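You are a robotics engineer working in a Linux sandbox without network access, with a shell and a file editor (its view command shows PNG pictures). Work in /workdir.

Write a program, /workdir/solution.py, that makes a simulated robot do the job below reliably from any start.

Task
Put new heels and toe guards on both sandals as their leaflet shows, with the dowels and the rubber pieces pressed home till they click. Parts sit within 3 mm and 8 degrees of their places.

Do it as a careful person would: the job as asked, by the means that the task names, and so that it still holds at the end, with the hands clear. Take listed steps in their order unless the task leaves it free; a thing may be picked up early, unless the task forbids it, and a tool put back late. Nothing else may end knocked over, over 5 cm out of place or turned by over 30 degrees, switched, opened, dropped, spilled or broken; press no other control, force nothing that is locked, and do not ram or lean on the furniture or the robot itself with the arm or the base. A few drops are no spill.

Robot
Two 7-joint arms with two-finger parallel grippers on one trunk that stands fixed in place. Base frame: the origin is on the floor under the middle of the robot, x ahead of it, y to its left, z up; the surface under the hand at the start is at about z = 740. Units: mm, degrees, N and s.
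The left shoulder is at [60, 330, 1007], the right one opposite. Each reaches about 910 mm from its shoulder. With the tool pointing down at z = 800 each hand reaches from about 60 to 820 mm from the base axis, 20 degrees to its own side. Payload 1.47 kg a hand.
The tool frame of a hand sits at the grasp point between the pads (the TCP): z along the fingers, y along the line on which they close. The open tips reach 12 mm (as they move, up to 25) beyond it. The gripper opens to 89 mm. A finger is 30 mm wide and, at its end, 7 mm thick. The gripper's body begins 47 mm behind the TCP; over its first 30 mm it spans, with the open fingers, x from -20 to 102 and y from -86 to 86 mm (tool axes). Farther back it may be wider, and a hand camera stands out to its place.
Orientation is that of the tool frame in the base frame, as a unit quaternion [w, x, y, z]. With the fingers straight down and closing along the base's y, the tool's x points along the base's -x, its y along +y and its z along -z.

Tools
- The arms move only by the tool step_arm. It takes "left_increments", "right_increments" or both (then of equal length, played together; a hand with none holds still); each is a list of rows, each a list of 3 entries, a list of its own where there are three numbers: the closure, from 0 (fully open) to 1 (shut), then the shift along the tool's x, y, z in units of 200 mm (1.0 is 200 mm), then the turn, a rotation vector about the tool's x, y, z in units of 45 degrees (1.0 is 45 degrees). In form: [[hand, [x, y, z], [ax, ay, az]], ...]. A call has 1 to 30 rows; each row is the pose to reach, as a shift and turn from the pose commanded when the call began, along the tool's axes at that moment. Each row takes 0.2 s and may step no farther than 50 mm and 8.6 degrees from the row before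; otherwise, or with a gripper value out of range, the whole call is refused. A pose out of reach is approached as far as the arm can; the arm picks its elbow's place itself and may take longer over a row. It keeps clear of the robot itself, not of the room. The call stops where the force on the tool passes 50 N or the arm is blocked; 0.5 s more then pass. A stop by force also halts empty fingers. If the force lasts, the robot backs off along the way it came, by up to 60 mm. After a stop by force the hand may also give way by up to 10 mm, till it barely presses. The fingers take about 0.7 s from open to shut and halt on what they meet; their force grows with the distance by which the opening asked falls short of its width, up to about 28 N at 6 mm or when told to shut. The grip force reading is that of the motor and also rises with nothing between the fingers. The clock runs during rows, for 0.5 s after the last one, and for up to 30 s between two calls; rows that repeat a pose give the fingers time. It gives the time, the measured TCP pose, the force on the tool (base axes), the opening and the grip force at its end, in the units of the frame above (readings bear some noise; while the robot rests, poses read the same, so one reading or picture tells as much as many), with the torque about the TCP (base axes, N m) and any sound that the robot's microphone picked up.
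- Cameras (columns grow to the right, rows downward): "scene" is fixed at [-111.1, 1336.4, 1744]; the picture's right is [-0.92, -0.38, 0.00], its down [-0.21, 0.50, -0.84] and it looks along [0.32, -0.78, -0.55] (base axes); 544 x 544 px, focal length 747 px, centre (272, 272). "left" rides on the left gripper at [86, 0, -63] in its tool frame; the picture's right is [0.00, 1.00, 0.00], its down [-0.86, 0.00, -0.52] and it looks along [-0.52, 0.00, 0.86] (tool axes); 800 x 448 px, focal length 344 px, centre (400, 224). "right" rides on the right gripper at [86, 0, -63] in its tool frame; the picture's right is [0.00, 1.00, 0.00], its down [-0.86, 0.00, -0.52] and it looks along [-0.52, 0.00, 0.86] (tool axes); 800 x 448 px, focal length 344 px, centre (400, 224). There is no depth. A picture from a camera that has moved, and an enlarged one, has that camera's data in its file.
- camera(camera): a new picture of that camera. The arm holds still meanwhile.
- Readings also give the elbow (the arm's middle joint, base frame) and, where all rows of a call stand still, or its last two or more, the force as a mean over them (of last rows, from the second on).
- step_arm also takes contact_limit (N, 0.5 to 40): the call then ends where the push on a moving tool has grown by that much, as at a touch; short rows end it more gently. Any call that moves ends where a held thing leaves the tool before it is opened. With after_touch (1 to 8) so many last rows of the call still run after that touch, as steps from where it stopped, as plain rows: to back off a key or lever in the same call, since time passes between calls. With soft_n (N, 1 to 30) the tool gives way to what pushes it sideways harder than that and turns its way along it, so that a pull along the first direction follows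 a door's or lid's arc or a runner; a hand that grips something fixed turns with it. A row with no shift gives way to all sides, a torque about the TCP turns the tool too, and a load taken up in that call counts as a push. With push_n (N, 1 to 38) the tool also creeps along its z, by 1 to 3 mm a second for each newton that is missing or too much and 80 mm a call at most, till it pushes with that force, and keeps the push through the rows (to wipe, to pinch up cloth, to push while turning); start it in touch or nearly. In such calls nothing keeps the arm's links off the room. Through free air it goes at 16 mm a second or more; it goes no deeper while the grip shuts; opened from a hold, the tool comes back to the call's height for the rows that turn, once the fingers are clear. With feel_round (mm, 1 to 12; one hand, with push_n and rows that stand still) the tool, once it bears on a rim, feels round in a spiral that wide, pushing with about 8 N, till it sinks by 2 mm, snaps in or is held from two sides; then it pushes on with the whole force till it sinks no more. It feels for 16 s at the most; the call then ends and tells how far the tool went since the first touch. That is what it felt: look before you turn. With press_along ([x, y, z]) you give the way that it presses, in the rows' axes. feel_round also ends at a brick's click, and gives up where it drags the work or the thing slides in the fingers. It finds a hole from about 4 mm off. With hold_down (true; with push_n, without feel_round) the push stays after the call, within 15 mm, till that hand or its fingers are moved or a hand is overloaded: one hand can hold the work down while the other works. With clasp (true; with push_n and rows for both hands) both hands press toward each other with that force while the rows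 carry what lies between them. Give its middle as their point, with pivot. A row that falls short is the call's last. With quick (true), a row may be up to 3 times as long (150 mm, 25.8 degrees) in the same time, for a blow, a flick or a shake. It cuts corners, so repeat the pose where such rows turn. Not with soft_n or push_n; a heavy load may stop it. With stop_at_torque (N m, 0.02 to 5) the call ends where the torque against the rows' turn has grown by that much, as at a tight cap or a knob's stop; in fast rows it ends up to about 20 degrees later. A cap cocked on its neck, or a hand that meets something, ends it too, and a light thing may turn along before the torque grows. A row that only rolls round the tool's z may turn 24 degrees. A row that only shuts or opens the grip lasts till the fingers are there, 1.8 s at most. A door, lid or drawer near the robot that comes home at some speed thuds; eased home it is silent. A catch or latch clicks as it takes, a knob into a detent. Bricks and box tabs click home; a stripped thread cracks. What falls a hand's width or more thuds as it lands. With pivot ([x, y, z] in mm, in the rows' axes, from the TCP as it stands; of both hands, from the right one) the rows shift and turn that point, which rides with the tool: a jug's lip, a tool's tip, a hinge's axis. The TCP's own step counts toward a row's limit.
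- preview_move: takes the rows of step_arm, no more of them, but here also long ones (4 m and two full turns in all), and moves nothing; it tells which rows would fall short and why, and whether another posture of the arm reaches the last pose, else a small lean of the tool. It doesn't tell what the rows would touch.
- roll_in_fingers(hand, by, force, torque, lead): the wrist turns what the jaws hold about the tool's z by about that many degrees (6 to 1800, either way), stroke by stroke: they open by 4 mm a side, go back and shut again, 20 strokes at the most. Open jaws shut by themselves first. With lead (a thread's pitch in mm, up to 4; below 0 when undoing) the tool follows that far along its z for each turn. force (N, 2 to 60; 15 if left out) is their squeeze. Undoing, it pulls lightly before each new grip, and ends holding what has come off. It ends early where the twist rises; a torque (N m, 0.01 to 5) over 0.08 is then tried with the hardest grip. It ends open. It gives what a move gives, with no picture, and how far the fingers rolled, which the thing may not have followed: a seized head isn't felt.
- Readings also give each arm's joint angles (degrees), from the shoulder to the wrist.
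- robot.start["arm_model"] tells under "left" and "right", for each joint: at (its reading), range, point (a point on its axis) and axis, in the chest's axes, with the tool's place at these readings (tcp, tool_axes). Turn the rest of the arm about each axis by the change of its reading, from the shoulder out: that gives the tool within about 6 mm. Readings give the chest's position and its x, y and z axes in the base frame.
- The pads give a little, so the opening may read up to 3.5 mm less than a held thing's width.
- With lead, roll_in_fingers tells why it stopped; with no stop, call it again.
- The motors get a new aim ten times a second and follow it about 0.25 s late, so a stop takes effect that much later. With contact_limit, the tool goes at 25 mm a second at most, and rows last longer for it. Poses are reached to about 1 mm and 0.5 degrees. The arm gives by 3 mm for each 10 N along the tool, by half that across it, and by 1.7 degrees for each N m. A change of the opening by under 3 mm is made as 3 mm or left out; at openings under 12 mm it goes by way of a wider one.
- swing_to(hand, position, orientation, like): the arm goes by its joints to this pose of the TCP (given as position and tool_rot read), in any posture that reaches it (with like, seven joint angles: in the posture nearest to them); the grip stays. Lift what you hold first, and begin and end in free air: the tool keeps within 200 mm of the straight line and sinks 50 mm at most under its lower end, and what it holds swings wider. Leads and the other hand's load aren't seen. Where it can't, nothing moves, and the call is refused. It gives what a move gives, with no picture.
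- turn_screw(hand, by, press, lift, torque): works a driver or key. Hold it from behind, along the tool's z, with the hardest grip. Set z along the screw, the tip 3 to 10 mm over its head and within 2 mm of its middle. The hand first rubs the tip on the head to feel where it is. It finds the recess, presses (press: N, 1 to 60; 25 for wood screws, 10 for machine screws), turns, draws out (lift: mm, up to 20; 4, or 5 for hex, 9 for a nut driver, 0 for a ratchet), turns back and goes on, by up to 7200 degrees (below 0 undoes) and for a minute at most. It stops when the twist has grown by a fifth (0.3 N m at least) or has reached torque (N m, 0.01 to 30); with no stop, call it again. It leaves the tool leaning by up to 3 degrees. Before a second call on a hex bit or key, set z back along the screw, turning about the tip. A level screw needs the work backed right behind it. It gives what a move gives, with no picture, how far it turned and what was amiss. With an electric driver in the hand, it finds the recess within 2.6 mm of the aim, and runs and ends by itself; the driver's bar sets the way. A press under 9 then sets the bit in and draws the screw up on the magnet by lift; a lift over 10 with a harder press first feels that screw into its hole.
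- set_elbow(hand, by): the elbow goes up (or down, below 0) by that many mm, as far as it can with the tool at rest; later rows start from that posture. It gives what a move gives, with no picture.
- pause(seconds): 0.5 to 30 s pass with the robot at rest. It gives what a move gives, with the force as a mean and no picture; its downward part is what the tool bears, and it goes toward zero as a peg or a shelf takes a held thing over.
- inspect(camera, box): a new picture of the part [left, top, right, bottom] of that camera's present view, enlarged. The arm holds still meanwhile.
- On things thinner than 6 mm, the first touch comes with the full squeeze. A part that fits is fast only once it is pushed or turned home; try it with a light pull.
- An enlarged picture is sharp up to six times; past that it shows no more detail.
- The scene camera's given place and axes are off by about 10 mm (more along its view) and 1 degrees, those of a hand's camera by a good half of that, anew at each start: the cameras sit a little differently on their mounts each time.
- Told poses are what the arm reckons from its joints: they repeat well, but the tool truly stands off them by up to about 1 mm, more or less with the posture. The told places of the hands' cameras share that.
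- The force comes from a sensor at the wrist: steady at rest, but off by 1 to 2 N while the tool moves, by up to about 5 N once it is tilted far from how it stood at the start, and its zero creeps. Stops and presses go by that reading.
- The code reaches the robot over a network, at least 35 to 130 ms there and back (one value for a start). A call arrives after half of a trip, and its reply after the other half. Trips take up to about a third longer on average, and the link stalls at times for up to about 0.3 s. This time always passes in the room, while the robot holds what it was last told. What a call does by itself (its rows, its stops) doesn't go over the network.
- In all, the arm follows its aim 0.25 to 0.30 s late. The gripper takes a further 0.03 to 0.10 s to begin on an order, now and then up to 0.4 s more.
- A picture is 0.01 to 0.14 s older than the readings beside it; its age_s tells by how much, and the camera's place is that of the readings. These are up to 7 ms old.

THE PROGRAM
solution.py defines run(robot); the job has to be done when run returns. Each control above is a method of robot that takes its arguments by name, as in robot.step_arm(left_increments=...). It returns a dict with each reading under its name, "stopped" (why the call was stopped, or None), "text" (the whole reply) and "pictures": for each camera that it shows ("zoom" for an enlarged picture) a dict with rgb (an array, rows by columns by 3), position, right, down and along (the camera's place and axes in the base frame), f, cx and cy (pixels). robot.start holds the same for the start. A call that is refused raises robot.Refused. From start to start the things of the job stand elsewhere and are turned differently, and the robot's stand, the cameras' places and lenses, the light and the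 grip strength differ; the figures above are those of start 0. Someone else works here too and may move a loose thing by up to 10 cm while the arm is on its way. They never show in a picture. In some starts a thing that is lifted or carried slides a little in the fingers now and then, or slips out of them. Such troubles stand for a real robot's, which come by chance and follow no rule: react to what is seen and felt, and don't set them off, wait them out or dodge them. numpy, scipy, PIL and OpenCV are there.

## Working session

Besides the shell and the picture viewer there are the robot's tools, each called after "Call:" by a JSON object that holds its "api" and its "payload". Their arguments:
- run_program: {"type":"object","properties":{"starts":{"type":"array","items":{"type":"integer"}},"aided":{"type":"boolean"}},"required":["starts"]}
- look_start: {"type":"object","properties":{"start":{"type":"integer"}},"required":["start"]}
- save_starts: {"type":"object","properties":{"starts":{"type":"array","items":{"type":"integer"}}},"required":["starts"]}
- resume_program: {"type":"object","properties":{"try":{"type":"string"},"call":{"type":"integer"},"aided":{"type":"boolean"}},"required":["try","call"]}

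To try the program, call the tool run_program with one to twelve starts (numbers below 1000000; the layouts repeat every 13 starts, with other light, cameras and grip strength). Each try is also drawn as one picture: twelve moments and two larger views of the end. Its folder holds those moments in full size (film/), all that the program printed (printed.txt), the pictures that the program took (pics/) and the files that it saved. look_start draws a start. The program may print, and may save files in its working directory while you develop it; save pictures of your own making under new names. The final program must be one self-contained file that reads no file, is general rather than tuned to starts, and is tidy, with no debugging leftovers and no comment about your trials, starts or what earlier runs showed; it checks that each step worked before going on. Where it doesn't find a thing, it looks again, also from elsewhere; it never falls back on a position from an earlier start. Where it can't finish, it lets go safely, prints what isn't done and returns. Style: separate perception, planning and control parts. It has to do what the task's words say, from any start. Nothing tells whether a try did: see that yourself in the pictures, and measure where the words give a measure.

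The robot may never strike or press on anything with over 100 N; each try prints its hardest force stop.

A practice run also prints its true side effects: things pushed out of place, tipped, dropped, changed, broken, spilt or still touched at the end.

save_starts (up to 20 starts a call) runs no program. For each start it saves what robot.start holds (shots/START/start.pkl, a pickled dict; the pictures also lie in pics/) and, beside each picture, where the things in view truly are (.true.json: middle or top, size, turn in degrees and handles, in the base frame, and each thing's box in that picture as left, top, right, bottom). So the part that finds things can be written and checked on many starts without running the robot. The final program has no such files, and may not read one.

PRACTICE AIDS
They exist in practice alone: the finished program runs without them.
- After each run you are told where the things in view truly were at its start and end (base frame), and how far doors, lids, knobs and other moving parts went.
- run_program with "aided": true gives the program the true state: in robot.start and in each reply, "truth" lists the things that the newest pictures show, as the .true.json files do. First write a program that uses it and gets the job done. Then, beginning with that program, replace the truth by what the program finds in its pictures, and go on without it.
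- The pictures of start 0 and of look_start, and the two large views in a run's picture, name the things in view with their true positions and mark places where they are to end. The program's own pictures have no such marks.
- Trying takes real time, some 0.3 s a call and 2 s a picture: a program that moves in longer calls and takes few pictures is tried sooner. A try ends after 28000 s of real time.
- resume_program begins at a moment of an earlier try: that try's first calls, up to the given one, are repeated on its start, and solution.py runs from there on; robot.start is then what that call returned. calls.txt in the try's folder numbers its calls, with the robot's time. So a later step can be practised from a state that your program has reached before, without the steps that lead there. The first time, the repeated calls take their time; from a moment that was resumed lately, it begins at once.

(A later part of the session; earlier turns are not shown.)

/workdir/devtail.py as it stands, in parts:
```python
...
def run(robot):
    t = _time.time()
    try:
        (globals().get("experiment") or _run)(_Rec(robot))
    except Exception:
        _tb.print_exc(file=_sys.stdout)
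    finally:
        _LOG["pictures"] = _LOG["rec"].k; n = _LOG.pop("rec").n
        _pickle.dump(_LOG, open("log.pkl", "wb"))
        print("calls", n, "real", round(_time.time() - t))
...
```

Call:
{"api": "run_program", "payload": {"starts": [4,5,7,8,9,10,11,12,13,19], "aided": true}}

```text
start 4: the program ran to its end; ended at 324 s after 199 calls; force stops 0; side effects: none; picture: runs/018_start4/film.png
truly, at the start (base frame, mm): heel lift middle [293.0, 190.0, 744.0], turned -168.0 degrees; heel block middle [314.0, 276.0, 755.0], turned -95.0 degrees; heel lift middle [392.0, 253.0, 744.0], turned -90.0 degrees; heel block middle [493.0, 219.0, 755.0], turned -14.0 degrees; dowel middle [294.0, 97.0, 773.0], turned -86.0 degrees; dowel middle [298.0, 52.0, 773.0], turned -86.0 degrees; heel tip middle [381.0, -164.0, 745.0], turned 6.0 degrees; toe guard middle [276.0, -119.0, 745.0], turned -1.0 degrees; dowel middle [301.0, 7.0, 773.0], turned -86.0 degrees; dowel middle [305.0, -38.0, 773.0], turned -86.0 degrees; heel tip middle [469.0, -132.0, 745.0], turned 152.0 degrees; toe guard middle [378.0, -94.0, 745.0], turned 44.0 degrees; dowel block middle [299.0, 29.0, 751.0], turned -86.0 degrees; foam cover middle [480.0, 365.0, 766.0], turned -90.0 degrees; phone middle [410.0, 400.0, 779.0], turned -90.0 degrees; upper pole middle [550.0, 355.0, 781.0], turned -90.0 degrees
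truly, at the end (base frame, mm): heel lift middle [378.0, 100.0, 819.0], turned -90.0 degrees; heel block middle [440.0, 218.0, 765.0], turned -177.0 degrees; heel lift middle [378.0, -20.0, 819.0], turned -91.0 degrees; heel block middle [493.0, 219.0, 755.0], turned -14.0 degrees; dowel middle [380.0, -31.0, 831.0], turned -91.0 degrees; dowel middle [380.0, -9.0, 831.0], turned -90.0 degrees; heel tip middle [381.0, -164.0, 745.0], turned 6.0 degrees; toe guard middle [276.0, -119.0, 745.0], turned -1.0 degrees; dowel middle [380.0, 89.0, 831.0], turned -90.0 degrees; dowel middle [380.0, 111.0, 831.0], turned -90.0 degrees; heel tip middle [469.0, -132.0, 745.0], turned 152.0 degrees; toe guard middle [378.0, -94.0, 745.0], turned 44.0 degrees; phone middle [410.0, 400.0, 779.0], turned -90.0 degrees; foam cover middle [480.0, 365.0, 766.0], turned -90.0 degrees; battery pack middle [300.0, 400.0, 751.0], turned -90.0 degrees; dowel block middle [299.0, 29.0, 751.0], turned -86.0 degrees
heel block 60.0 it left the fingers
Traceback (most recent call last):
  File "solution.py", line 1501, in run
    (globals().get("experiment") or _run)(_Rec(robot))
    ~~~~~~~~~~~~~~~~~~~~~~~~~~~~~~~~~~~~~^^^^^^^^^^^^^
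  File "solution.py", line 1453, in run
    job.fit(kind, y)
    ~~~~~~~^^^^^^^^^
  File "solution.py", line 1428, in fit
    clicked = self.set_on(plan.arm, placed_at(inverse(site) @ plan.target, (0, 0, 0)), y)
  File "solution.py", line 1377, in set_on
    held, target = self.line_up(arm, spin, y)
                   ~~~~~~~~~~~~^^^^^^^^^^^^^^
  File "solution.py", line 1332, in line_up
    arm.travel(stance, min(self.bench.travel_z, stance[2, 3] + (60.0 if gap(arm.aim, tool) > 20.0 else 0.0)))
    ~~~~~~~~~~^^^^^^^^^^^^^^^^^^^^^^^^^^^^^^^^^^^^^^^^^^^^^^^^^^^^^^^^^^^^^^^^^^^^^^^^^^^^^^^^^^^^^^^^^^^^^^^
  File "solution.py", line 1080, in travel
    self.go(over, over, onto, onto, goal, rest=rest)
    ~~~~~~~^^^^^^^^^^^^^^^^^^^^^^^^^^^^^^^^^^^^^^^^^
  File "solution.py", line 1066, in go
    if not self.move(*goals, step=step, rest=rest) or np.linalg.norm(self.force - self.idle_force) > 6.0:
           ~~~~~~~~~^^^^^^^^^^^^^^^^^^^^^^^^^^^^^^
  File "solution.py", line 1061, in move
    return all(self._play(poses, **options) for poses in calls)
  File "solution.py", line 1061, in <genexpr>
    return all(self._play(poses, **options) for poses in calls)
               ~~~~~~~~~~^^^^^^^^^^^^^^^^^^
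  File "solution.py", line 1037, in _play
    if self._heed(self.robot.step_arm(**{self.side + "_increments": rows}, **options)):
       ~~~~~~~~~~^^^^^^^^^^^^^^^^^^^^^^^^^^^^^^^^^^^^^^^^^^^^^^^^^^^^^^^^^^^^^^^^^^^^^
  File "solution.py", line 1028, in _heed
    raise Slipped("it left the fingers")
<run_path>.Slipped: it left the fingers
calls 199 real 369

start 5: the program ran to its end; ended at 525 s after 327 calls; force stops 0; side effects: none; picture: runs/018_start5/film.png
truly, at the start (base frame, mm): heel lift middle [274.0, 200.0, 744.0], turned 146.0 degrees; heel block middle [434.0, 188.0, 755.0], turned -91.0 degrees; heel lift middle [359.0, 160.0, 744.0], turned -89.0 degrees; heel block middle [573.0, 168.0, 755.0], turned -13.0 degrees; dowel middle [240.0, 63.0, 773.0], turned -94.0 degrees; dowel middle [237.0, 18.0, 773.0], turned -94.0 degrees; heel tip middle [403.0, -169.0, 745.0], turned -63.0 degrees; toe guard middle [251.0, -148.0, 745.0], turned 101.0 degrees; dowel middle [234.0, -27.0, 773.0], turned -94.0 degrees; dowel middle [231.0, -72.0, 773.0], turned -94.0 degrees; heel tip middle [566.0, -180.0, 745.0], turned -26.0 degrees; toe guard middle [323.0, -146.0, 745.0], turned -2.0 degrees; phone middle [410.0, 350.0, 779.0], turned -90.0 degrees; dowel block middle [235.0, -5.0, 751.0], turned -94.0 degrees; foam cover middle [480.0, 315.0, 766.0], turned -90.0 degrees; battery pack middle [300.0, 350.0, 751.0], turned -90.0 degrees
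truly, at the end (base frame, mm): heel lift middle [379.0, 50.0, 819.0], turned -90.0 degrees; heel block middle [379.0, 49.0, 838.0], turned -90.0 degrees; heel lift middle [378.0, -71.0, 819.0], turned -90.0 degrees; heel block middle [378.0, -70.0, 838.0], turned -90.0 degrees; dowel middle [380.0, -81.0, 831.0], turned -90.0 degrees; dowel middle [380.0, -59.0, 831.0], turned -146.0 degrees; heel tip middle [379.0, 50.0, 859.0], turned -90.0 degrees; toe guard middle [560.0, 50.0, 858.0], turned -90.0 degrees; dowel middle [380.0, 39.0, 831.0], turned -90.0 degrees; dowel middle [380.0, 61.0, 831.0], turned -71.0 degrees; heel tip middle [379.0, -70.0, 859.0], turned -90.0 degrees; toe guard middle [559.0, -70.0, 858.0], turned -90.0 degrees; phone middle [410.0, 350.0, 779.0], turned -90.0 degrees; battery pack middle [300.0, 350.0, 751.0], turned -90.0 degrees; microphone middle [480.0, 395.0, 786.0], turned -90.0 degrees; foam cover middle [480.0, 315.0, 766.0], turned -90.0 degrees
calls 327 real 493

start 7: the program ran to its end; ended at 612 s after 377 calls; force stops 0; side effects: none; picture: runs/018_start7/film.png
truly, at the start (base frame, mm): heel lift middle [288.0, 195.0, 744.0], turned -5.0 degrees; heel block middle [599.0, 174.0, 755.0], turned 64.0 degrees; heel lift middle [413.0, 206.0, 744.0], turned -115.0 degrees; heel block middle [623.0, 266.0, 755.0], turned -161.0 degrees; dowel middle [338.0, 109.0, 773.0], turned -92.0 degrees; dowel middle [337.0, 64.0, 773.0], turned -92.0 degrees; heel tip middle [444.0, -113.0, 745.0], turned 6.0 degrees; toe guard middle [362.0, -167.0, 745.0], turned -1.0 degrees; dowel middle [335.0, 19.0, 773.0], turned -92.0 degrees; dowel middle [334.0, -26.0, 773.0], turned -92.0 degrees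; heel tip middle [562.0, -160.0, 745.0], turned 62.0 degrees; toe guard middle [290.0, -88.0, 745.0], turned -87.0 degrees; dowel block middle [336.0, 42.0, 751.0], turned -92.0 degrees; phone middle [460.0, 400.0, 779.0], turned -90.0 degrees; battery pack middle [350.0, 400.0, 751.0], turned -90.0 degrees; foam cover middle [530.0, 365.0, 766.0], turned -90.0 degrees
truly, at the end (base frame, mm): heel lift middle [428.0, 100.0, 819.0], turned -91.0 degrees; heel block middle [429.0, 100.0, 838.0], turned -91.0 degrees; heel lift middle [428.0, -20.0, 819.0], turned -90.0 degrees; heel block middle [429.0, -20.0, 838.0], turned -90.0 degrees; toe guard middle [609.0, -20.0, 858.0], turned -90.0 degrees; heel tip middle [429.0, 100.0, 859.0], turned -90.0 degrees; toe guard middle [610.0, 100.0, 858.0], turned -90.0 degrees; battery pack middle [350.0, 400.0, 751.0], turned -90.0 degrees; phone middle [460.0, 400.0, 779.0], turned -90.0 degrees; microphone middle [530.0, 445.0, 786.0], turned -90.0 degrees; foam cover middle [530.0, 365.0, 766.0], turned -90.0 degrees; ring light parts board middle [530.0, 400.0, 752.0], turned -90.0 degrees; ring light base middle [490.0, 600.0, 756.0], turned -90.0 degrees; lower pole middle [600.0, 445.0, 789.0], turned -90.0 degrees; upper pole middle [600.0, 355.0, 781.0], turned -90.0 degrees
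calls 377 real 561

start 8: the program ran to its end; ended at 756 s after 463 calls; force stops 0; side effects: sd toe0 is still touched; picture: runs/018_start8/film.png
truly, at the start (base frame, mm): heel lift middle [297.0, 138.0, 744.0], turned 92.0 degrees; heel block middle [447.0, 193.0, 755.0], turned 112.0 degrees; heel lift middle [327.0, 247.0, 744.0], turned -177.0 degrees; heel block middle [546.0, 137.0, 755.0], turned 129.0 degrees; dowel middle [288.0, 52.0, 773.0], turned -97.0 degrees; dowel middle [283.0, 7.0, 773.0], turned -97.0 degrees; heel tip middle [627.0, -229.0, 745.0], turned 98.0 degrees; toe guard middle [448.0, -182.0, 745.0], turned 40.0 degrees; dowel middle [277.0, -38.0, 773.0], turned -97.0 degrees; dowel middle [271.0, -82.0, 773.0], turned -97.0 degrees; heel tip middle [532.0, -148.0, 745.0], turned -117.0 degrees; toe guard middle [551.0, -219.0, 745.0], turned -169.0 degrees; foam cover middle [480.0, 315.0, 766.0], turned -90.0 degrees; phone middle [410.0, 350.0, 779.0], turned -90.0 degrees; upper pole middle [550.0, 305.0, 781.0], turned -90.0 degrees; microphone middle [480.0, 395.0, 786.0], turned -90.0 degrees
truly, at the end (base frame, mm): heel lift middle [379.0, 50.0, 819.0], turned -90.0 degrees; heel block middle [379.0, 49.0, 838.0], turned -90.0 degrees; heel lift middle [378.0, -70.0, 819.0], turned -91.0 degrees; heel block middle [378.0, -70.0, 838.0], turned -90.0 degrees; dowel middle [380.0, -81.0, 831.0], turned -90.0 degrees; dowel middle [380.0, -59.0, 831.0], turned -90.0 degrees; heel tip middle [379.0, 50.0, 859.0], turned -90.0 degrees; toe guard middle [561.0, -72.0, 925.0], turned -90.0 degrees; dowel middle [380.0, 39.0, 831.0], turned -110.0 degrees; dowel middle [380.0, 61.0, 831.0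], turned -90.0 degrees; heel tip middle [379.0, -70.0, 859.0], turned -90.0 degrees; toe guard middle [560.0, 50.0, 858.0], turned -90.0 degrees; sandal leaflet middle [718.0, 31.0, 873.0], turned -89.0 degrees; phone middle [410.0, 350.0, 779.0], turned -90.0 degrees; battery pack middle [300.0, 350.0, 751.0], turned -90.0 degrees; dowel block middle [280.0, -15.0, 751.0], turned -97.0 degrees
heel lift -60.0 the fingers shut to 0.0 mm, not to 52.7
toe guard -60.0 the toe guard does not go on
Traceback (most recent call last):
  File "solution.py", line 1501, in run
    (globals().get("experiment") or _run)(_Rec(robot))
    ~~~~~~~~~~~~~~~~~~~~~~~~~~~~~~~~~~~~~^^^^^^^^^^^^^
  File "solution.py", line 1453, in run
    job.fit(kind, y)
    ~~~~~~~^^^^^^^^^
  File "solution.py", line 1428, in fit
    clicked = self.set_on(plan.arm, placed_at(inverse(site) @ plan.target, (0, 0, 0)), y)
  File "solution.py", line 1389, in set_on
    raise Trouble("the %s does not go on" % kind.name)
<run_path>.Trouble: the toe guard does not go on
calls 463 real 745

start 9: the program ran to its end; ended at 570 s after 341 calls; force stops 0; side effects: none; picture: runs/018_start9/film.png
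truly, at the start (base frame, mm): heel lift middle [301.0, 238.0, 744.0], turned 65.0 degrees; heel block middle [263.0, 154.0, 755.0], turned -77.0 degrees; heel lift middle [349.0, 148.0, 744.0], turned -135.0 degrees; heel block middle [453.0, 181.0, 755.0], turned -29.0 degrees; dowel middle [274.0, 65.0, 773.0], turned -89.0 degrees; dowel middle [275.0, 20.0, 773.0], turned -89.0 degrees; heel tip middle [457.0, -218.0, 745.0], turned -25.0 degrees; toe guard middle [242.0, -155.0, 745.0], turned 36.0 degrees; dowel middle [276.0, -25.0, 773.0], turned -89.0 degrees; dowel middle [277.0, -70.0, 773.0], turned -89.0 degrees; heel tip middle [543.0, -191.0, 745.0], turned 16.0 degrees; toe guard middle [327.0, -185.0, 745.0], turned -174.0 degrees; phone middle [410.0, 350.0, 779.0], turned -90.0 degrees; dowel block middle [276.0, -2.0, 751.0], turned -89.0 degrees; foam cover middle [480.0, 315.0, 766.0], turned -90.0 degrees; battery pack middle [300.0, 350.0, 751.0], turned -90.0 degrees
truly, at the end (base frame, mm): heel lift middle [378.0, 49.0, 819.0], turned -90.0 degrees; heel block middle [379.0, 50.0, 838.0], turned -90.0 degrees; heel lift middle [379.0, -70.0, 819.0], turned -90.0 degrees; heel block middle [379.0, -70.0, 838.0], turned -90.0 degrees; dowel middle [380.0, -81.0, 831.0], turned -90.0 degrees; dowel middle [380.0, -59.0, 831.0], turned -90.0 degrees; heel tip middle [379.0, 50.0, 859.0], turned -90.0 degrees; toe guard middle [559.0, -70.0, 858.0], turned -90.0 degrees; dowel middle [380.0, 39.0, 831.0], turned -90.0 degrees; dowel middle [380.0, 61.0, 831.0], turned -90.0 degrees; heel tip middle [379.0, -70.0, 859.0], turned -90.0 degrees; toe guard middle [560.0, 50.0, 858.0], turned -90.0 degrees; phone middle [410.0, 350.0,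 779.0], turned -90.0 degrees; battery pack middle [300.0, 350.0, 751.0], turned -90.0 degrees; microphone middle [480.0, 395.0, 786.0], turned -90.0 degrees; foam cover middle [480.0, 315.0, 766.0], turned -90.0 degrees
heel lift 60.0 something is in the fingers' way to the heel lift
calls 341 real 535

start 10: the program ran to its end; ended at 353 s after 202 calls; force stops 0; side effects: none; picture: runs/018_start10/film.png
truly, at the start (base frame, mm): heel lift middle [413.0, 109.0, 744.0], turned -138.0 degrees; heel block middle [555.0, 119.0, 755.0], turned 125.0 degrees; heel lift middle [439.0, 203.0, 744.0], turned -84.0 degrees; heel block middle [708.0, 104.0, 755.0], turned 108.0 degrees; dowel middle [425.0, 7.0, 773.0], turned -90.0 degrees; dowel middle [425.0, -38.0, 773.0], turned -90.0 degrees; heel tip middle [685.0, -199.0, 745.0], turned 52.0 degrees; toe guard middle [426.0, -190.0, 745.0], turned -149.0 degrees; dowel middle [425.0, -83.0, 773.0], turned -90.0 degrees; dowel middle [425.0, -128.0, 773.0], turned -90.0 degrees; heel tip middle [638.0, -284.0, 745.0], turned 40.0 degrees; toe guard middle [512.0, -253.0, 745.0], turned -149.0 degrees; dowel block middle [425.0, -60.0, 751.0], turned -90.0 degrees; battery pack middle [450.0, 300.0, 751.0], turned -90.0 degrees; phone middle [560.0, 300.0, 779.0], turned -90.0 degrees; foam cover middle [630.0, 265.0, 766.0], turned -90.0 degrees
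truly, at the end (base frame, mm): heel lift middle [529.0, 1.0, 819.0], turned -90.0 degrees; heel block middle [529.0, 0.0, 838.0], turned -90.0 degrees; heel lift middle [529.0, -120.0, 819.0], turned -90.0 degrees; heel block middle [709.0, 107.0, 755.0], turned 130.0 degrees; dowel middle [530.0, -131.0, 831.0], turned -90.0 degrees; dowel middle [530.0, -109.0, 831.0], turned -90.0 degrees; heel tip middle [685.0, -199.0, 745.0], turned 52.0 degrees; toe guard middle [426.0, -190.0, 745.0], turned -149.0 degrees; dowel middle [530.0, -11.0, 831.0], turned -90.0 degrees; dowel middle [530.0, 11.0, 831.0], turned -90.0 degrees; heel tip middle [638.0, -284.0, 745.0], turned 40.0 degrees; toe guard middle [512.0, -253.0, 745.0], turned -149.0 degrees; upper pole middle [700.0, 255.0, 781.0], turned -90.0 degrees; foam cover middle [630.0, 265.0, 766.0], turned -90.0 degrees; sandal leaflet middle [884.0, -60.0, 873.0], turned -90.0 degrees; phone middle [560.0, 300.0, 779.0], turned -90.0 degrees
heel block -60.0 it left the fingers
Traceback (most recent call last):
  File "solution.py", line 1501, in run
    (globals().get("experiment") or _run)(_Rec(robot))
    ~~~~~~~~~~~~~~~~~~~~~~~~~~~~~~~~~~~~~^^^^^^^^^^^^^
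  File "solution.py", line 1453, in run
    job.fit(kind, y)
    ~~~~~~~^^^^^^^^^
  File "solution.py", line 1428, in fit
    clicked = self.set_on(plan.arm, placed_at(inverse(site) @ plan.target, (0, 0, 0)), y)
  File "solution.py", line 1377, in set_on
    held, target = self.line_up(arm, spin, y)
                   ~~~~~~~~~~~~^^^^^^^^^^^^^^
  File "solution.py", line 1332, in line_up
    arm.travel(stance, min(self.bench.travel_z, stance[2, 3] + (60.0 if gap(arm.aim, tool) > 20.0 else 0.0)))
    ~~~~~~~~~~^^^^^^^^^^^^^^^^^^^^^^^^^^^^^^^^^^^^^^^^^^^^^^^^^^^^^^^^^^^^^^^^^^^^^^^^^^^^^^^^^^^^^^^^^^^^^^^
  File "solution.py", line 1080, in travel
    self.go(over, over, onto, onto, goal, rest=rest)
    ~~~~~~~^^^^^^^^^^^^^^^^^^^^^^^^^^^^^^^^^^^^^^^^^
  File "solution.py", line 1066, in go
    if not self.move(*goals, step=step, rest=rest) or np.linalg.norm(self.force - self.idle_force) > 6.0:
           ~~~~~~~~~^^^^^^^^^^^^^^^^^^^^^^^^^^^^^^
  File "solution.py", line 1061, in move
    return all(self._play(poses, **options) for poses in calls)
  File "solution.py", line 1061, in <genexpr>
    return all(self._play(poses, **options) for poses in calls)
               ~~~~~~~~~~^^^^^^^^^^^^^^^^^^
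  File "solution.py", line 1037, in _play
    if self._heed(self.robot.step_arm(**{self.side + "_increments": rows}, **options)):
       ~~~~~~~~~~^^^^^^^^^^^^^^^^^^^^^^^^^^^^^^^^^^^^^^^^^^^^^^^^^^^^^^^^^^^^^^^^^^^^^
  File "solution.py", line 1028, in _heed
    raise Slipped("it left the fingers")
<run_path>.Slipped: it left the fingers
calls 202 real 347

start 11: the program ran to its end; ended at 451 s after 260 calls; force stops 0; side effects: sd tip1 is still touched; picture: runs/018_start11/film.png
truly, at the start (base frame, mm): heel lift middle [263.0, 295.0, 744.0], turned 97.0 degrees; heel block middle [412.0, 199.0, 755.0], turned 41.0 degrees; heel lift middle [300.0, 200.0, 744.0], turned -21.0 degrees; heel block middle [537.0, 200.0, 755.0], turned 87.0 degrees; dowel middle [290.0, 70.0, 773.0], turned -89.0 degrees; dowel middle [291.0, 25.0, 773.0], turned -89.0 degrees; heel tip middle [487.0, -157.0, 745.0], turned 85.0 degrees; toe guard middle [248.0, -133.0, 745.0], turned -146.0 degrees; dowel middle [292.0, -20.0, 773.0], turned -89.0 degrees; dowel middle [293.0, -65.0, 773.0], turned -89.0 degrees; heel tip middle [564.0, -160.0, 745.0], turned 158.0 degrees; toe guard middle [326.0, -130.0, 745.0], turned -92.0 degrees; sandal leaflet middle [734.0, 40.0, 873.0], turned -90.0 degrees; phone middle [410.0, 400.0, 779.0], turned -90.0 degrees; dowel block middle [291.0, 2.0, 751.0], turned -89.0 degrees; foam cover middle [480.0, 365.0, 766.0], turned -90.0 degrees
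truly, at the end (base frame, mm): heel lift middle [379.0, -21.0, 819.0], turned -90.0 degrees; heel block middle [379.0, -20.0, 838.0], turned -89.0 degrees; heel lift middle [378.0, 99.0, 819.0], turned -90.0 degrees; heel block middle [378.0, 100.0, 838.0], turned -91.0 degrees; dowel middle [380.0, -9.0, 831.0], turned -90.0 degrees; dowel middle [380.0, 89.0, 831.0], turned -90.0 degrees; heel tip middle [487.0, -157.0, 745.0], turned 85.0 degrees; toe guard middle [248.0, -133.0, 745.0], turned -146.0 degrees; dowel middle [380.0, 111.0, 831.0], turned -116.0 degrees; dowel middle [380.0, -31.0, 831.0], turned -66.0 degrees; heel tip middle [392.0, 123.0, 935.0], turned -73.0 degrees; toe guard middle [326.0, -130.0, 745.0], turned -92.0 degrees; dowel block middle [291.0, 2.0, 751.0], turned -89.0 degrees; foam cover middle [480.0, 365.0, 766.0], turned -90.0 degrees; phone middle [410.0, 400.0, 779.0], turned -90.0 degrees; battery pack middle [300.0, 400.0, 751.0], turned -90.0 degrees
heel tip 60.0 the right hand does not get to [378. 144. 911.]
Traceback (most recent call last):
  File "solution.py", line 1501, in run
    (globals().get("experiment") or _run)(_Rec(robot))
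    ~~~~~~~~~~~~~~~~~~~~~~~~~~~~~~~~~~~~~^^^^^^^^^^^^^
  File "solution.py", line 1453, in run
    job.fit(kind, y)
    ~~~~~~~^^^^^^^^^
  File "solution.py", line 1428, in fit
    clicked = self.set_on(plan.arm, placed_at(inverse(site) @ plan.target, (0, 0, 0)), y)
  File "solution.py", line 1377, in set_on
    held, target = self.line_up(arm, spin, y)
                   ~~~~~~~~~~~~^^^^^^^^^^^^^^
  File "solution.py", line 1332, in line_up
    arm.travel(stance, min(self.bench.travel_z, stance[2, 3] + (60.0 if gap(arm.aim, tool) > 20.0 else 0.0)))
    ~~~~~~~~~~^^^^^^^^^^^^^^^^^^^^^^^^^^^^^^^^^^^^^^^^^^^^^^^^^^^^^^^^^^^^^^^^^^^^^^^^^^^^^^^^^^^^^^^^^^^^^^^
  File "solution.py", line 1080, in travel
    self.go(over, over, onto, onto, goal, rest=rest)
    ~~~~~~~^^^^^^^^^^^^^^^^^^^^^^^^^^^^^^^^^^^^^^^^^
  File "solution.py", line 1074, in go
    raise Trouble("the %s hand does not get to %s" % (self.side, np.round(place_of(goals[-1]))))
<run_path>.Trouble: the right hand does not get to [378. 144. 911.]
calls 260 real 437

start 12: the program ran to its end; ended at 620 s after 386 calls; force stops 0; side effects: none; picture: runs/018_start12/film.png
truly, at the start (base frame, mm): heel lift middle [273.0, 220.0, 744.0], turned -39.0 degrees; heel block middle [387.0, 143.0, 755.0], turned 109.0 degrees; heel lift middle [288.0, 129.0, 744.0], turned -68.0 degrees; heel block middle [528.0, 193.0, 755.0], turned 77.0 degrees; dowel middle [289.0, 53.0, 773.0], turned -92.0 degrees; dowel middle [287.0, 8.0, 773.0], turned -92.0 degrees; heel tip middle [479.0, -185.0, 745.0], turned -101.0 degrees; toe guard middle [374.0, -218.0, 745.0], turned -69.0 degrees; dowel middle [286.0, -37.0, 773.0], turned -92.0 degrees; dowel middle [284.0, -82.0, 773.0], turned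 -92.0 degrees; heel tip middle [569.0, -225.0, 745.0], turned -147.0 degrees; toe guard middle [287.0, -192.0, 745.0], turned 76.0 degrees; phone middle [410.0, 350.0, 779.0], turned -90.0 degrees; foam cover middle [480.0, 315.0, 766.0], turned -90.0 degrees; microphone middle [480.0, 395.0, 786.0], turned -90.0 degrees; dowel block middle [287.0, -14.0, 751.0], turned -92.0 degrees
truly, at the end (base frame, mm): heel lift middle [379.0, -70.0, 819.0], turned -90.0 degrees; heel block middle [378.0, -71.0, 838.0], turned -91.0 degrees; heel lift middle [378.0, 50.0, 819.0], turned -89.0 degrees; heel block middle [379.0, 50.0, 838.0], turned -89.0 degrees; dowel middle [380.0, -81.0, 831.0], turned -90.0 degrees; dowel middle [380.0, -59.0, 831.0], turned -90.0 degrees; heel tip middle [379.0, 50.0, 859.0], turned -90.0 degrees; toe guard middle [559.0, -70.0, 858.0], turned -90.0 degrees; dowel middle [380.0, 39.0, 831.0], turned -90.0 degrees; dowel middle [380.0, 61.0, 831.0], turned -90.0 degrees; heel tip middle [379.0, -70.0, 859.0], turned -90.0 degrees; toe guard middle [560.0, 50.0, 858.0], turned -90.0 degrees; phone middle [410.0, 350.0, 779.0], turned -90.0 degrees; battery pack middle [300.0, 350.0, 751.0], turned -90.0 degrees; microphone middle [480.0, 395.0, 786.0], turned -90.0 degrees; foam cover middle [480.0, 315.0, 766.0], turned -90.0 degrees
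heel lift 60.0 something is in the fingers' way to the heel lift
calls 386 real 572

start 13: the program ran to its end; ended at 587 s after 342 calls; force stops 0; side effects: none; picture: runs/018_start13/film.png
truly, at the start (base frame, mm): heel lift middle [288.0, 224.0, 744.0], turned -175.0 degrees; heel block middle [456.0, 162.0, 755.0], turned 76.0 degrees; heel lift middle [375.0, 205.0, 744.0], turned -89.0 degrees; heel block middle [554.0, 141.0, 755.0], turned -158.0 degrees; dowel middle [287.0, 84.0, 773.0], turned -107.0 degrees; dowel middle [274.0, 41.0, 773.0], turned -107.0 degrees; heel tip middle [467.0, -194.0, 745.0], turned 81.0 degrees; toe guard middle [254.0, -150.0, 745.0], turned -116.0 degrees; dowel middle [261.0, -3.0, 773.0], turned -107.0 degrees; dowel middle [248.0, -46.0, 773.0], turned -107.0 degrees; heel tip middle [565.0, -199.0, 745.0], turned 15.0 degrees; toe guard middle [377.0, -165.0, 745.0], turned -108.0 degrees; phone middle [410.0, 350.0, 779.0], turned -90.0 degrees; foam cover middle [480.0, 315.0, 766.0], turned -90.0 degrees; upper pole middle [550.0, 305.0, 781.0], turned -90.0 degrees; microphone middle [480.0, 395.0, 786.0], turned -90.0 degrees
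truly, at the end (base frame, mm): heel lift middle [379.0, -71.0, 819.0], turned -90.0 degrees; heel block middle [379.0, 49.0, 838.0], turned -89.0 degrees; heel lift middle [379.0, 50.0, 819.0], turned -90.0 degrees; heel block middle [379.0, -71.0, 838.0], turned -90.0 degrees; dowel middle [380.0, -81.0, 831.0], turned -90.0 degrees; dowel middle [380.0, -59.0, 831.0], turned -90.0 degrees; heel tip middle [379.0, 50.0, 859.0], turned -90.0 degrees; toe guard middle [559.0, -70.0, 858.0], turned -90.0 degrees; dowel middle [380.0, 39.0, 831.0], turned -90.0 degrees; dowel middle [380.0, 61.0, 831.0], turned -90.0 degrees; heel tip middle [379.0, -70.0, 859.0], turned -90.0 degrees; toe guard middle [560.0, 50.0, 858.0], turned -91.0 degrees; phone middle [410.0, 350.0, 779.0], turned -90.0 degrees; battery pack middle [300.0, 350.0, 751.0], turned -90.0 degrees; microphone middle [480.0, 395.0, 786.0], turned -90.0 degrees; foam cover middle [480.0, 315.0, 766.0], turned -90.0 degrees
heel block -60.0 the fingers shut to 0.0 mm, not to 52.2
calls 342 real 568

start 19: the program ran to its end; ended at 344 s after 188 calls; force stops 0; side effects: none; picture: runs/018_start19/film.png
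truly, at the start (base frame, mm): heel lift middle [311.0, 53.0, 744.0], turned 71.0 degrees; heel block middle [421.0, 50.0, 755.0], turned -122.0 degrees; heel lift middle [302.0, 151.0, 744.0], turned -147.0 degrees; heel block middle [509.0, 54.0, 755.0], turned -85.0 degrees; dowel middle [281.0, -21.0, 773.0], turned -78.0 degrees; dowel middle [291.0, -65.0, 773.0], turned -78.0 degrees; heel tip middle [431.0, -300.0, 745.0], turned -149.0 degrees; toe guard middle [290.0, -293.0, 745.0], turned -155.0 degrees; dowel middle [300.0, -109.0, 773.0], turned -78.0 degrees; dowel middle [310.0, -153.0, 773.0], turned -78.0 degrees; heel tip middle [529.0, -291.0, 745.0], turned -140.0 degrees; toe guard middle [358.0, -264.0, 745.0], turned -91.0 degrees; phone middle [410.0, 250.0, 779.0], turned -90.0 degrees; foam cover middle [480.0, 215.0, 766.0], turned -90.0 degrees; upper pole middle [550.0, 205.0, 781.0], turned -90.0 degrees; dowel block middle [296.0, -87.0, 751.0], turned -78.0 degrees
truly, at the end (base frame, mm): heel lift middle [378.0, -49.0, 819.0], turned -90.0 degrees; heel block middle [379.0, -50.0, 838.0], turned -90.0 degrees; heel lift middle [378.0, -170.0, 819.0], turned -90.0 degrees; heel block middle [508.0, 54.0, 755.0], turned -83.0 degrees; dowel middle [380.0, -181.0, 831.0], turned -90.0 degrees; dowel middle [380.0, -159.0, 831.0], turned -89.0 degrees; heel tip middle [431.0, -300.0, 745.0], turned -149.0 degrees; toe guard middle [290.0, -293.0, 745.0], turned -155.0 degrees; dowel middle [380.0, -61.0, 831.0], turned -90.0 degrees; dowel middle [380.0, -39.0, 831.0], turned -105.0 degrees; heel tip middle [529.0, -291.0, 745.0], turned -140.0 degrees; toe guard middle [358.0, -264.0, 745.0], turned -91.0 degrees; upper pole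 middle [550.0, 205.0, 781.0], turned -90.0 degrees; foam cover middle [480.0, 215.0, 766.0], turned -90.0 degrees; sandal leaflet middle [700.0, -45.0, 873.0], turned -89.0 degrees; ring light parts board middle [480.0, 250.0, 752.0], turned -90.0 degrees
heel block -60.0 it left the fingers
Traceback (most recent call last):
  File "solution.py", line 1501, in run
    (globals().get("experiment") or _run)(_Rec(robot))
    ~~~~~~~~~~~~~~~~~~~~~~~~~~~~~~~~~~~~~^^^^^^^^^^^^^
  File "solution.py", line 1453, in run
    job.fit(kind, y)
    ~~~~~~~^^^^^^^^^
  File "solution.py", line 1424, in fit
    self.take(plan, part)
    ~~~~~~~~~^^^^^^^^^^^^
  File "solution.py", line 1297, in take
    arm.go(shift(z=25.0) @ arm.aim, step=10.0, rest=0)
    ~~~~~~^^^^^^^^^^^^^^^^^^^^^^^^^^^^^^^^^^^^^^^^^^^^
  File "solution.py", line 1066, in go
    if not self.move(*goals, step=step, rest=rest) or np.linalg.norm(self.force - self.idle_force) > 6.0:
           ~~~~~~~~~^^^^^^^^^^^^^^^^^^^^^^^^^^^^^^
  File "solution.py", line 1061, in move
    return all(self._play(poses, **options) for poses in calls)
  File "solution.py", line 1061, in <genexpr>
    return all(self._play(poses, **options) for poses in calls)
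               ~~~~~~~~~~^^^^^^^^^^^^^^^^^^
  File "solution.py", line 1037, in _play
    if self._heed(self.robot.step_arm(**{self.side + "_increments": rows}, **options)):
       ~~~~~~~~~~^^^^^^^^^^^^^^^^^^^^^^^^^^^^^^^^^^^^^^^^^^^^^^^^^^^^^^^^^^^^^^^^^^^^^
  File "solution.py", line 1028, in _heed
    raise Slipped("it left the fingers")
<run_path>.Slipped: it left the fingers
calls 188 real 392
```

```bash
cd /workdir; sed -i 's/_tb.print_exc(file=_sys.stdout)/_tb.print_exc(file=_TXT); _TXT.flush(); print("EXC", repr(_sys.exc_info()[1]), [f.name for f in _tb.extract_tb(_sys.exc_info()[2])][2:])/' devtail.py; for s in 4 10 19; do echo == $s; grep -B9 "TROUBLE" runs/018_start$s/trace.txt | cut -c1-200 | sed 's/^ *//'; done; echo == 11;  grep -B9 "TROUBLE" runs/018_start11/trace.txt | cut -c1-220; python3 - <<'EOF'
import pickle
for s in (4,5,7,8,9,10,11,12,13,19):
  L=pickle.load(open(f'/workdir/runs/018_start{s}/log.pkl','rb'))
  g=[(r.get('left_gripper_force'),r.get('left_grip_width')) for n,name,k,r in L['calls'] if name=='step_arm' and r['left_gripper_force']>5]
  print(s,max(g),min(g),sum(1 for c in L['calls'] if c[1]=='set_elbow'))
EOF
```

```text
== 4
SHORT [-1.56, -2.75, -1.21, -0.09, -0.24, 0.67] [8.1, -30.9, 4.2, 167.2, 2.8, 43.7, -86.3]
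#191 l 5 313.0 [315.1, 275.3, 841.6] F [0.3, -0.2, -0.2] w 71.7 j7 -85.9 
#192 camera {'camera': 'left'}
SIGHT heel block [316.15, 275.58, 740.05, 0.0, 0.0, -5.51] 0.94 [-0.0, -0.0, -0.019999999552965164]
#193 l 1 314.1 [315.1, 275.3, 841.7] F [0.0, -0.3, 0.0] w 71.7 j7 -85.9 
#194 l 15 317.7 [314.9, 275.1, 772.2] F [-0.1, 0.0, -0.1] w 71.7 j7 -85.7 
#195 l 1 319.4 [314.9, 275.1, 772.2] F [-0.1, 0.2, -0.3] w 52.7 j7 -85.7 
#196 l 3 320.7 [315.0, 275.3, 797.4] F [0.2, 0.1, -0.5] w 52.7 j7 -85.8 
#197 l 15 322.6 [343.6, 216.7, 939.6] F [0.2, 0.1, 0.0] w 0.0 j7 -76.4 ['heard: thud', 'stopped in row 7 (left hand): the held thing left the tool; the commanded pose is now the measured one']
TROUBLE it left the fingers
== 10
#193 l 22 338.2 [661.4, 76.9, 939.3] F [0.2, -0.3, 0.1] w 71.6 j7 72.8 
#194 l 15 341.8 [707.3, 103.6, 843.0] F [-0.2, 0.2, -0.1] w 71.6 j7 115.3 
#195 camera {'camera': 'left'}
SIGHT heel block [705.9, 103.78, 740.4, -0.0, -0.0, -161.69] 0.96 [0.3199999928474426, 0.20000000298023224, -0.8799999952316284]
#196 l 1 342.9 [706.9, 104.3, 842.9] F [-0.1, 0.1, 0.0] w 71.6 j7 115.2 
#197 l 15 346.5 [707.0, 103.5, 773.5] F [0.0, 0.0, 0.3] w 71.6 j7 113.8 
#198 l 1 348.2 [706.9, 103.7, 773.3] F [0.2, 0.1, 0.3] w 52.4 j7 113.8 
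#199 l 3 349.4 [706.7, 104.0, 799.2] F [0.3, -0.1, -0.2] w 52.4 j7 114.3 
#200 l 22 351.4 [698.8, 96.1, 939.3] F [-0.1, 0.0, 0.3] w 0.0 j7 110.2 ['heard: thud', 'stopped in row 7 (left hand): the held thing left the tool; the commanded pose is now the measured one']
TROUBLE it left the fingers
== 19
CHECKPOINT 180
PLAN heel block -60.0 left [510.58, 54.42, 739.98, 0.0, 0.0, 4.88] (array([-5.00000000e+00, -1.43962771e-05, -0.00000000e+00]), np.float64(-89.99983503081643)) 0.63 False
#181 l 15 334.4 [509.1, 54.4, 844.2] F [-0.3, 0.1, -0.3] w 71.7 j7 122.0 
#182 camera {'camera': 'left'}
SIGHT heel block [510.49, 54.18, 739.98, 0.0, 0.0, 5.12] 0.9 [0.3700000047683716, 0.23999999463558197, -1.0399999618530273]
#183 l 1 335.5 [509.1, 54.3, 844.2] F [0.1, -0.2, -0.4] w 71.7 j7 122.5 
#184 l 15 339.2 [508.6, 53.8, 774.5] F [0.0, -0.1, 0.0] w 71.7 j7 120.8 
#185 l 1 341.1 [508.5, 53.9, 774.4] F [0.1, 0.0, 0.0] w 52.4 j7 120.8 
#186 l 3 342.6 [509.1, 54.4, 798.7] F [0.1, -0.1, -0.5] w 0.0 j7 121.1 ['stopped in row 3 (left hand): the held thing left the tool; the commanded pose is now the measured one']
TROUBLE it left the fingers
== 11
ELBOW [175.4, -56.1, -92.3, 94.0, -56.5, 85.6, 159.4] [23.11, -13.77, -29.43, 0.22, -0.04, -17.85]
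   #255 r 7 446.9 [391.1, 121.7, 939.4] F [-0.1, 0.2, -0.3] w 47.6 j7 160.3 
SHORT [22.51, -13.47, -28.43, 0.38, -0.53, -17.12] [174.9, -56.1, -92.2, 94.7, -56.6, 84.8, 160.3]
   #256 set_elbow {'hand': 'right', 'by': 300}
ELBOW [175.0, -56.1, -92.2, 94.7, -56.6, 84.8, 160.3] [22.41, -13.57, -28.43, 0.38, -0.53, -17.12]
   #257 set_elbow {'hand': 'right', 'by': 300}
ELBOW [175.0, -56.1, -92.2, 94.7, -56.6, 84.8, 160.3] [22.41, -13.47, -28.33, 0.38, -0.53, -17.12]
   #258 set_elbow {'hand': 'right', 'by': 300}
ELBOW [175.0, -56.1, -92.2, 94.7, -56.6, 84.8, 160.3] [22.41, -13.47, -28.43, 0.38, -0.53, -17.12]
TROUBLE the right hand does not get to [378. 144. 911.]
4 (28.5, 9.9) (22.8, 0.0) 29
5 (28.6, 10.0) (27.2, 49.6) 38
7 (28.8, 10.1) (25.8, 51.8) 54
8 (28.5, 9.9) (22.5, 0.0) 51
9 (28.8, 10.1) (27.2, 10.1) 35
10 (28.4, 10.0) (14.5, 0.0) 9
11 (28.6, 10.1) (24.7, 48.6) 52
12 (28.8, 10.0) (27.3, 10.0) 41
13 (25.5, 10.0) (20.4, 0.0) 30
19 (28.5, 9.9) (14.4, 0.0) 2
```

```bash
cd /workdir; cat > jt.py <<'EOF'
import pickle,sys
L=pickle.load(open(f'/workdir/runs/{sys.argv[1]}/log.pkl','rb')); h=sys.argv[2]; last=None
for n,name,k,r in L['calls']:
    j=r.get(h+'_joint angles')
    if j and (last is None or max(abs(a-b) for a,b in zip(j[:6],last))>float(sys.argv[3])):
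        print(n,name[:5],len(k.get(h+'_increments',[])),[round(x) for x in r[h+'_position']],[round(x) for x in j],[round(x) for x in r[h+'_elbow']]); last=j[:6]
EOF
python3 jt.py 018_start11 right 5 | head -50; echo; python3 jt.py 018_start7 left 8 | head -45
```

```text
1 step_ 0 [493, -101, 1050] [17, 2, 11, 101, 0, 77, -152] [117, -302, 1298]
3 step_ 10 [343, 38, 930] [29, -4, 28, 131, -14, 46, -114] [68, -297, 1303]
5 step_ 9 [405, -2, 931] [21, 13, 20, 107, 6, 73, -142] [159, -273, 1282]
7 step_ 17 [424, 17, 932] [26, 4, 16, 120, 8, 50, -54] [118, -287, 1296]
9 step_ 17 [394, 8, 932] [31, 9, 12, 111, 5, 68, 41] [136, -272, 1289]
11 step_ 9 [323, 78, 923] [43, 0, 22, 129, -33, 44, 87] [81, -284, 1300]
13 step_ 17 [424, 58, 932] [39, 20, 12, 96, -11, 72, 145] [167, -229, 1265]
15 step_ 12 [430, -99, 942] [37, 11, 7, 108, -23, 84, 141] [143, -259, 1284]
17 step_ 14 [281, -420, 1080] [22, -55, -25, 135, -20, 97, 95] [-128, -431, 1214]
236 step_ 22 [448, -267, 998] [84, -40, -60, 126, -34, 78, -17] [89, -500, 1250]
237 step_ 22 [564, -158, 837] [137, -58, -100, 107, -61, 72, -101] [281, -467, 1153]
238 set_e 0 [564, -159, 836] [170, -24, -148, 112, -17, 48, -127] [224, -332, 1256]
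243 step_ 15 [564, -159, 767] [157, -39, -135, 112, -39, 45, -113] [271, -378, 1211]
246 step_ 22 [467, -3, 941] [162, -23, -115, 107, -23, 65, 25] [202, -327, 1268]
247 step_ 22 [392, 122, 942] [176, -55, -93, 94, -56, 85, 158] [306, -297, 1171]

1 step_ 13 [280, 420, 1080] [29, -57, -27, 135, -23, 99, -104] [-122, 457, 1205]
2 set_e 0 [280, 420, 1080] [-3, -48, -11, 136, -8, 92, -124] [-125, 330, 1240]
19 step_ 15 [399, 39, 931] [24, -9, 20, 136, -11, 42, -128] [54, 313, 1304]
21 step_ 9 [461, 80, 931] [18, 13, 11, 106, 5, 75, -152] [167, 284, 1281]
23 step_ 17 [480, 59, 933] [22, 4, 7, 119, 10, 52, -67] [126, 296, 1295]
25 step_ 17 [451, 69, 933] [27, 8, 4, 111, 5, 69, 29] [143, 283, 1289]
27 step_ 9 [380, -1, 924] [35, -8, 17, 138, -30, 37, 74] [60, 311, 1304]
29 step_ 17 [480, 18, 933] [31, 17, 10, 100, -11, 70, 135] [171, 253, 1272]
31 step_ 13 [480, 179, 942] [28, 9, 5, 111, -27, 79, 133] [145, 279, 1288]
33 step_ 22 [416, 104, 941] [18, 10, 17, 107, -5, 84, -19] [152, 283, 1286]
34 step_ 23 [361, 40, 922] [8, 15, 29, 109, 11, 84, -146] [174, 289, 1279]
39 step_ 15 [336, 42, 881] [10, -14, 39, 146, 1, 38, -132] [26, 303, 1301]
44 step_ 22 [333, -30, 878] [1, 6, 52, 129, -6, 48, -34] [119, 287, 1296]
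50 step_ 15 [334, -29, 807] [5, 18, 48, 131, -21, 39, -24] [178, 281, 1276]
53 step_ 15 [430, 121, 941] [-10, -9, 38, 129, 7, 58, -66] [61, 297, 1303]
58 step_ 7 [430, 106, 889] [-9, -2, 40, 132, 1, 49, -60] [95, 301, 1301]
65 step_ 10 [430, 121, 941] [-9, -9, 37, 129, 6, 58, -65] [62, 298, 1303]
70 step_ 7 [430, 106, 890] [-8, -2, 39, 132, 2, 49, -61] [95, 302, 1301]
86 step_ 13 [335, 15, 877] [1, -4, 48, 136, 4, 47, -46] [75, 291, 1302]
92 step_ 15 [335, 15, 807] [3, 9, 46, 139, -11, 35, -35] [141, 289, 1290]
95 step_ 14 [430, 100, 941] [-8, -6, 39, 127, 5, 58, -62] [74, 298, 1303]
100 step_ 8 [430, 84, 889] [-7, 1, 41, 130, -1, 50, -56] [110, 302, 1299]
107 step_ 10 [430, 100, 941] [-7, -6, 38, 127, 4, 58, -61] [74, 299, 1303]
112 step_ 8 [430, 84, 889] [-6, 1, 40, 130, 0, 49, -56] [109, 301, 1299]
119 step_ 10 [430, 99, 941] [-6, -6, 37, 126, 4, 58, -61] [75, 300, 1303]
124 step_ 7 [430, 85, 888] [-5, 1, 38, 130, 0, 49, -56] [108, 301, 1299]
139 step_ 12 [336, 60, 877] [2, -11, 42, 142, 10, 47, -56] [40, 296, 1302]
145 step_ 15 [336, 60, 808] [1, 2, 43, 146, -2, 33, -46] [106, 293, 1299]
148 step_ 13 [429, 2, 942] [-2, 8, 45, 114, -7, 60, -44] [140, 295, 1292]
154 step_ 7 [430, -14, 875] [3, 17, 43, 116, -15, 52, -36] [183, 288, 1275]
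168 step_ 13 [338, 105, 877] [0, -18, 39, 147, 15, 48, -64] [10, 297, 1299]
169 set_e 0 [338, 105, 877] [20, -15, 19, 148, 7, 47, -58] [30, 322, 1303]
172 step_ 15 [338, 105, 807] [19, -4, 21, 151, 2, 32, -55] [83, 303, 1303]
175 step_ 14 [429, -20, 940] [24, 10, 20, 110, -4, 61, -44] [142, 273, 1287]
178 step_ 7 [430, -36, 873] [26, 17, 20, 113, -7, 52, -40] [170, 256, 1273]
193 step_ 22 [289, 195, 833] [15, -29, 19, 167, 14, 42, 16] [-41, 339, 1287]
196 step_ 15 [288, 196, 764] [12, -11, 22, 170, 12, 21, 18] [47, 313, 1304]
199 step_ 23 [430, 145, 908] [25, -6, 2, 134, 0, 52, -64] [76, 321, 1304]
203 step_ 13 [429, 99, 839] [27, 5, 5, 134, -1, 41, -57] [126, 291, 1295]
206 step_ 5 [429, 99, 894] [26, -1, 6, 131, 0, 50, -60] [98, 305, 1301]
208 step_ 22 [417, 196, 940] [10, -15, 10, 137, 3, 58, 67] [31, 325, 1303]
209 step_ 10 [415, 207, 833] [7, -5, 13, 147, 2, 38, 82] [85, 316, 1303]
212 step_ 15 [416, 207, 763] [7, 8, 12, 148, -4, 24, 86] [147, 309, 1291]
216 step_ 18 [429, -63, 906] [22, 18, 27, 106, -10, 58, 142] [177, 256, 1271]
221 step_ 6 [429, -19, 894] [18, 13, 26, 115, -7, 54, 138] [158, 273, 1282]
```

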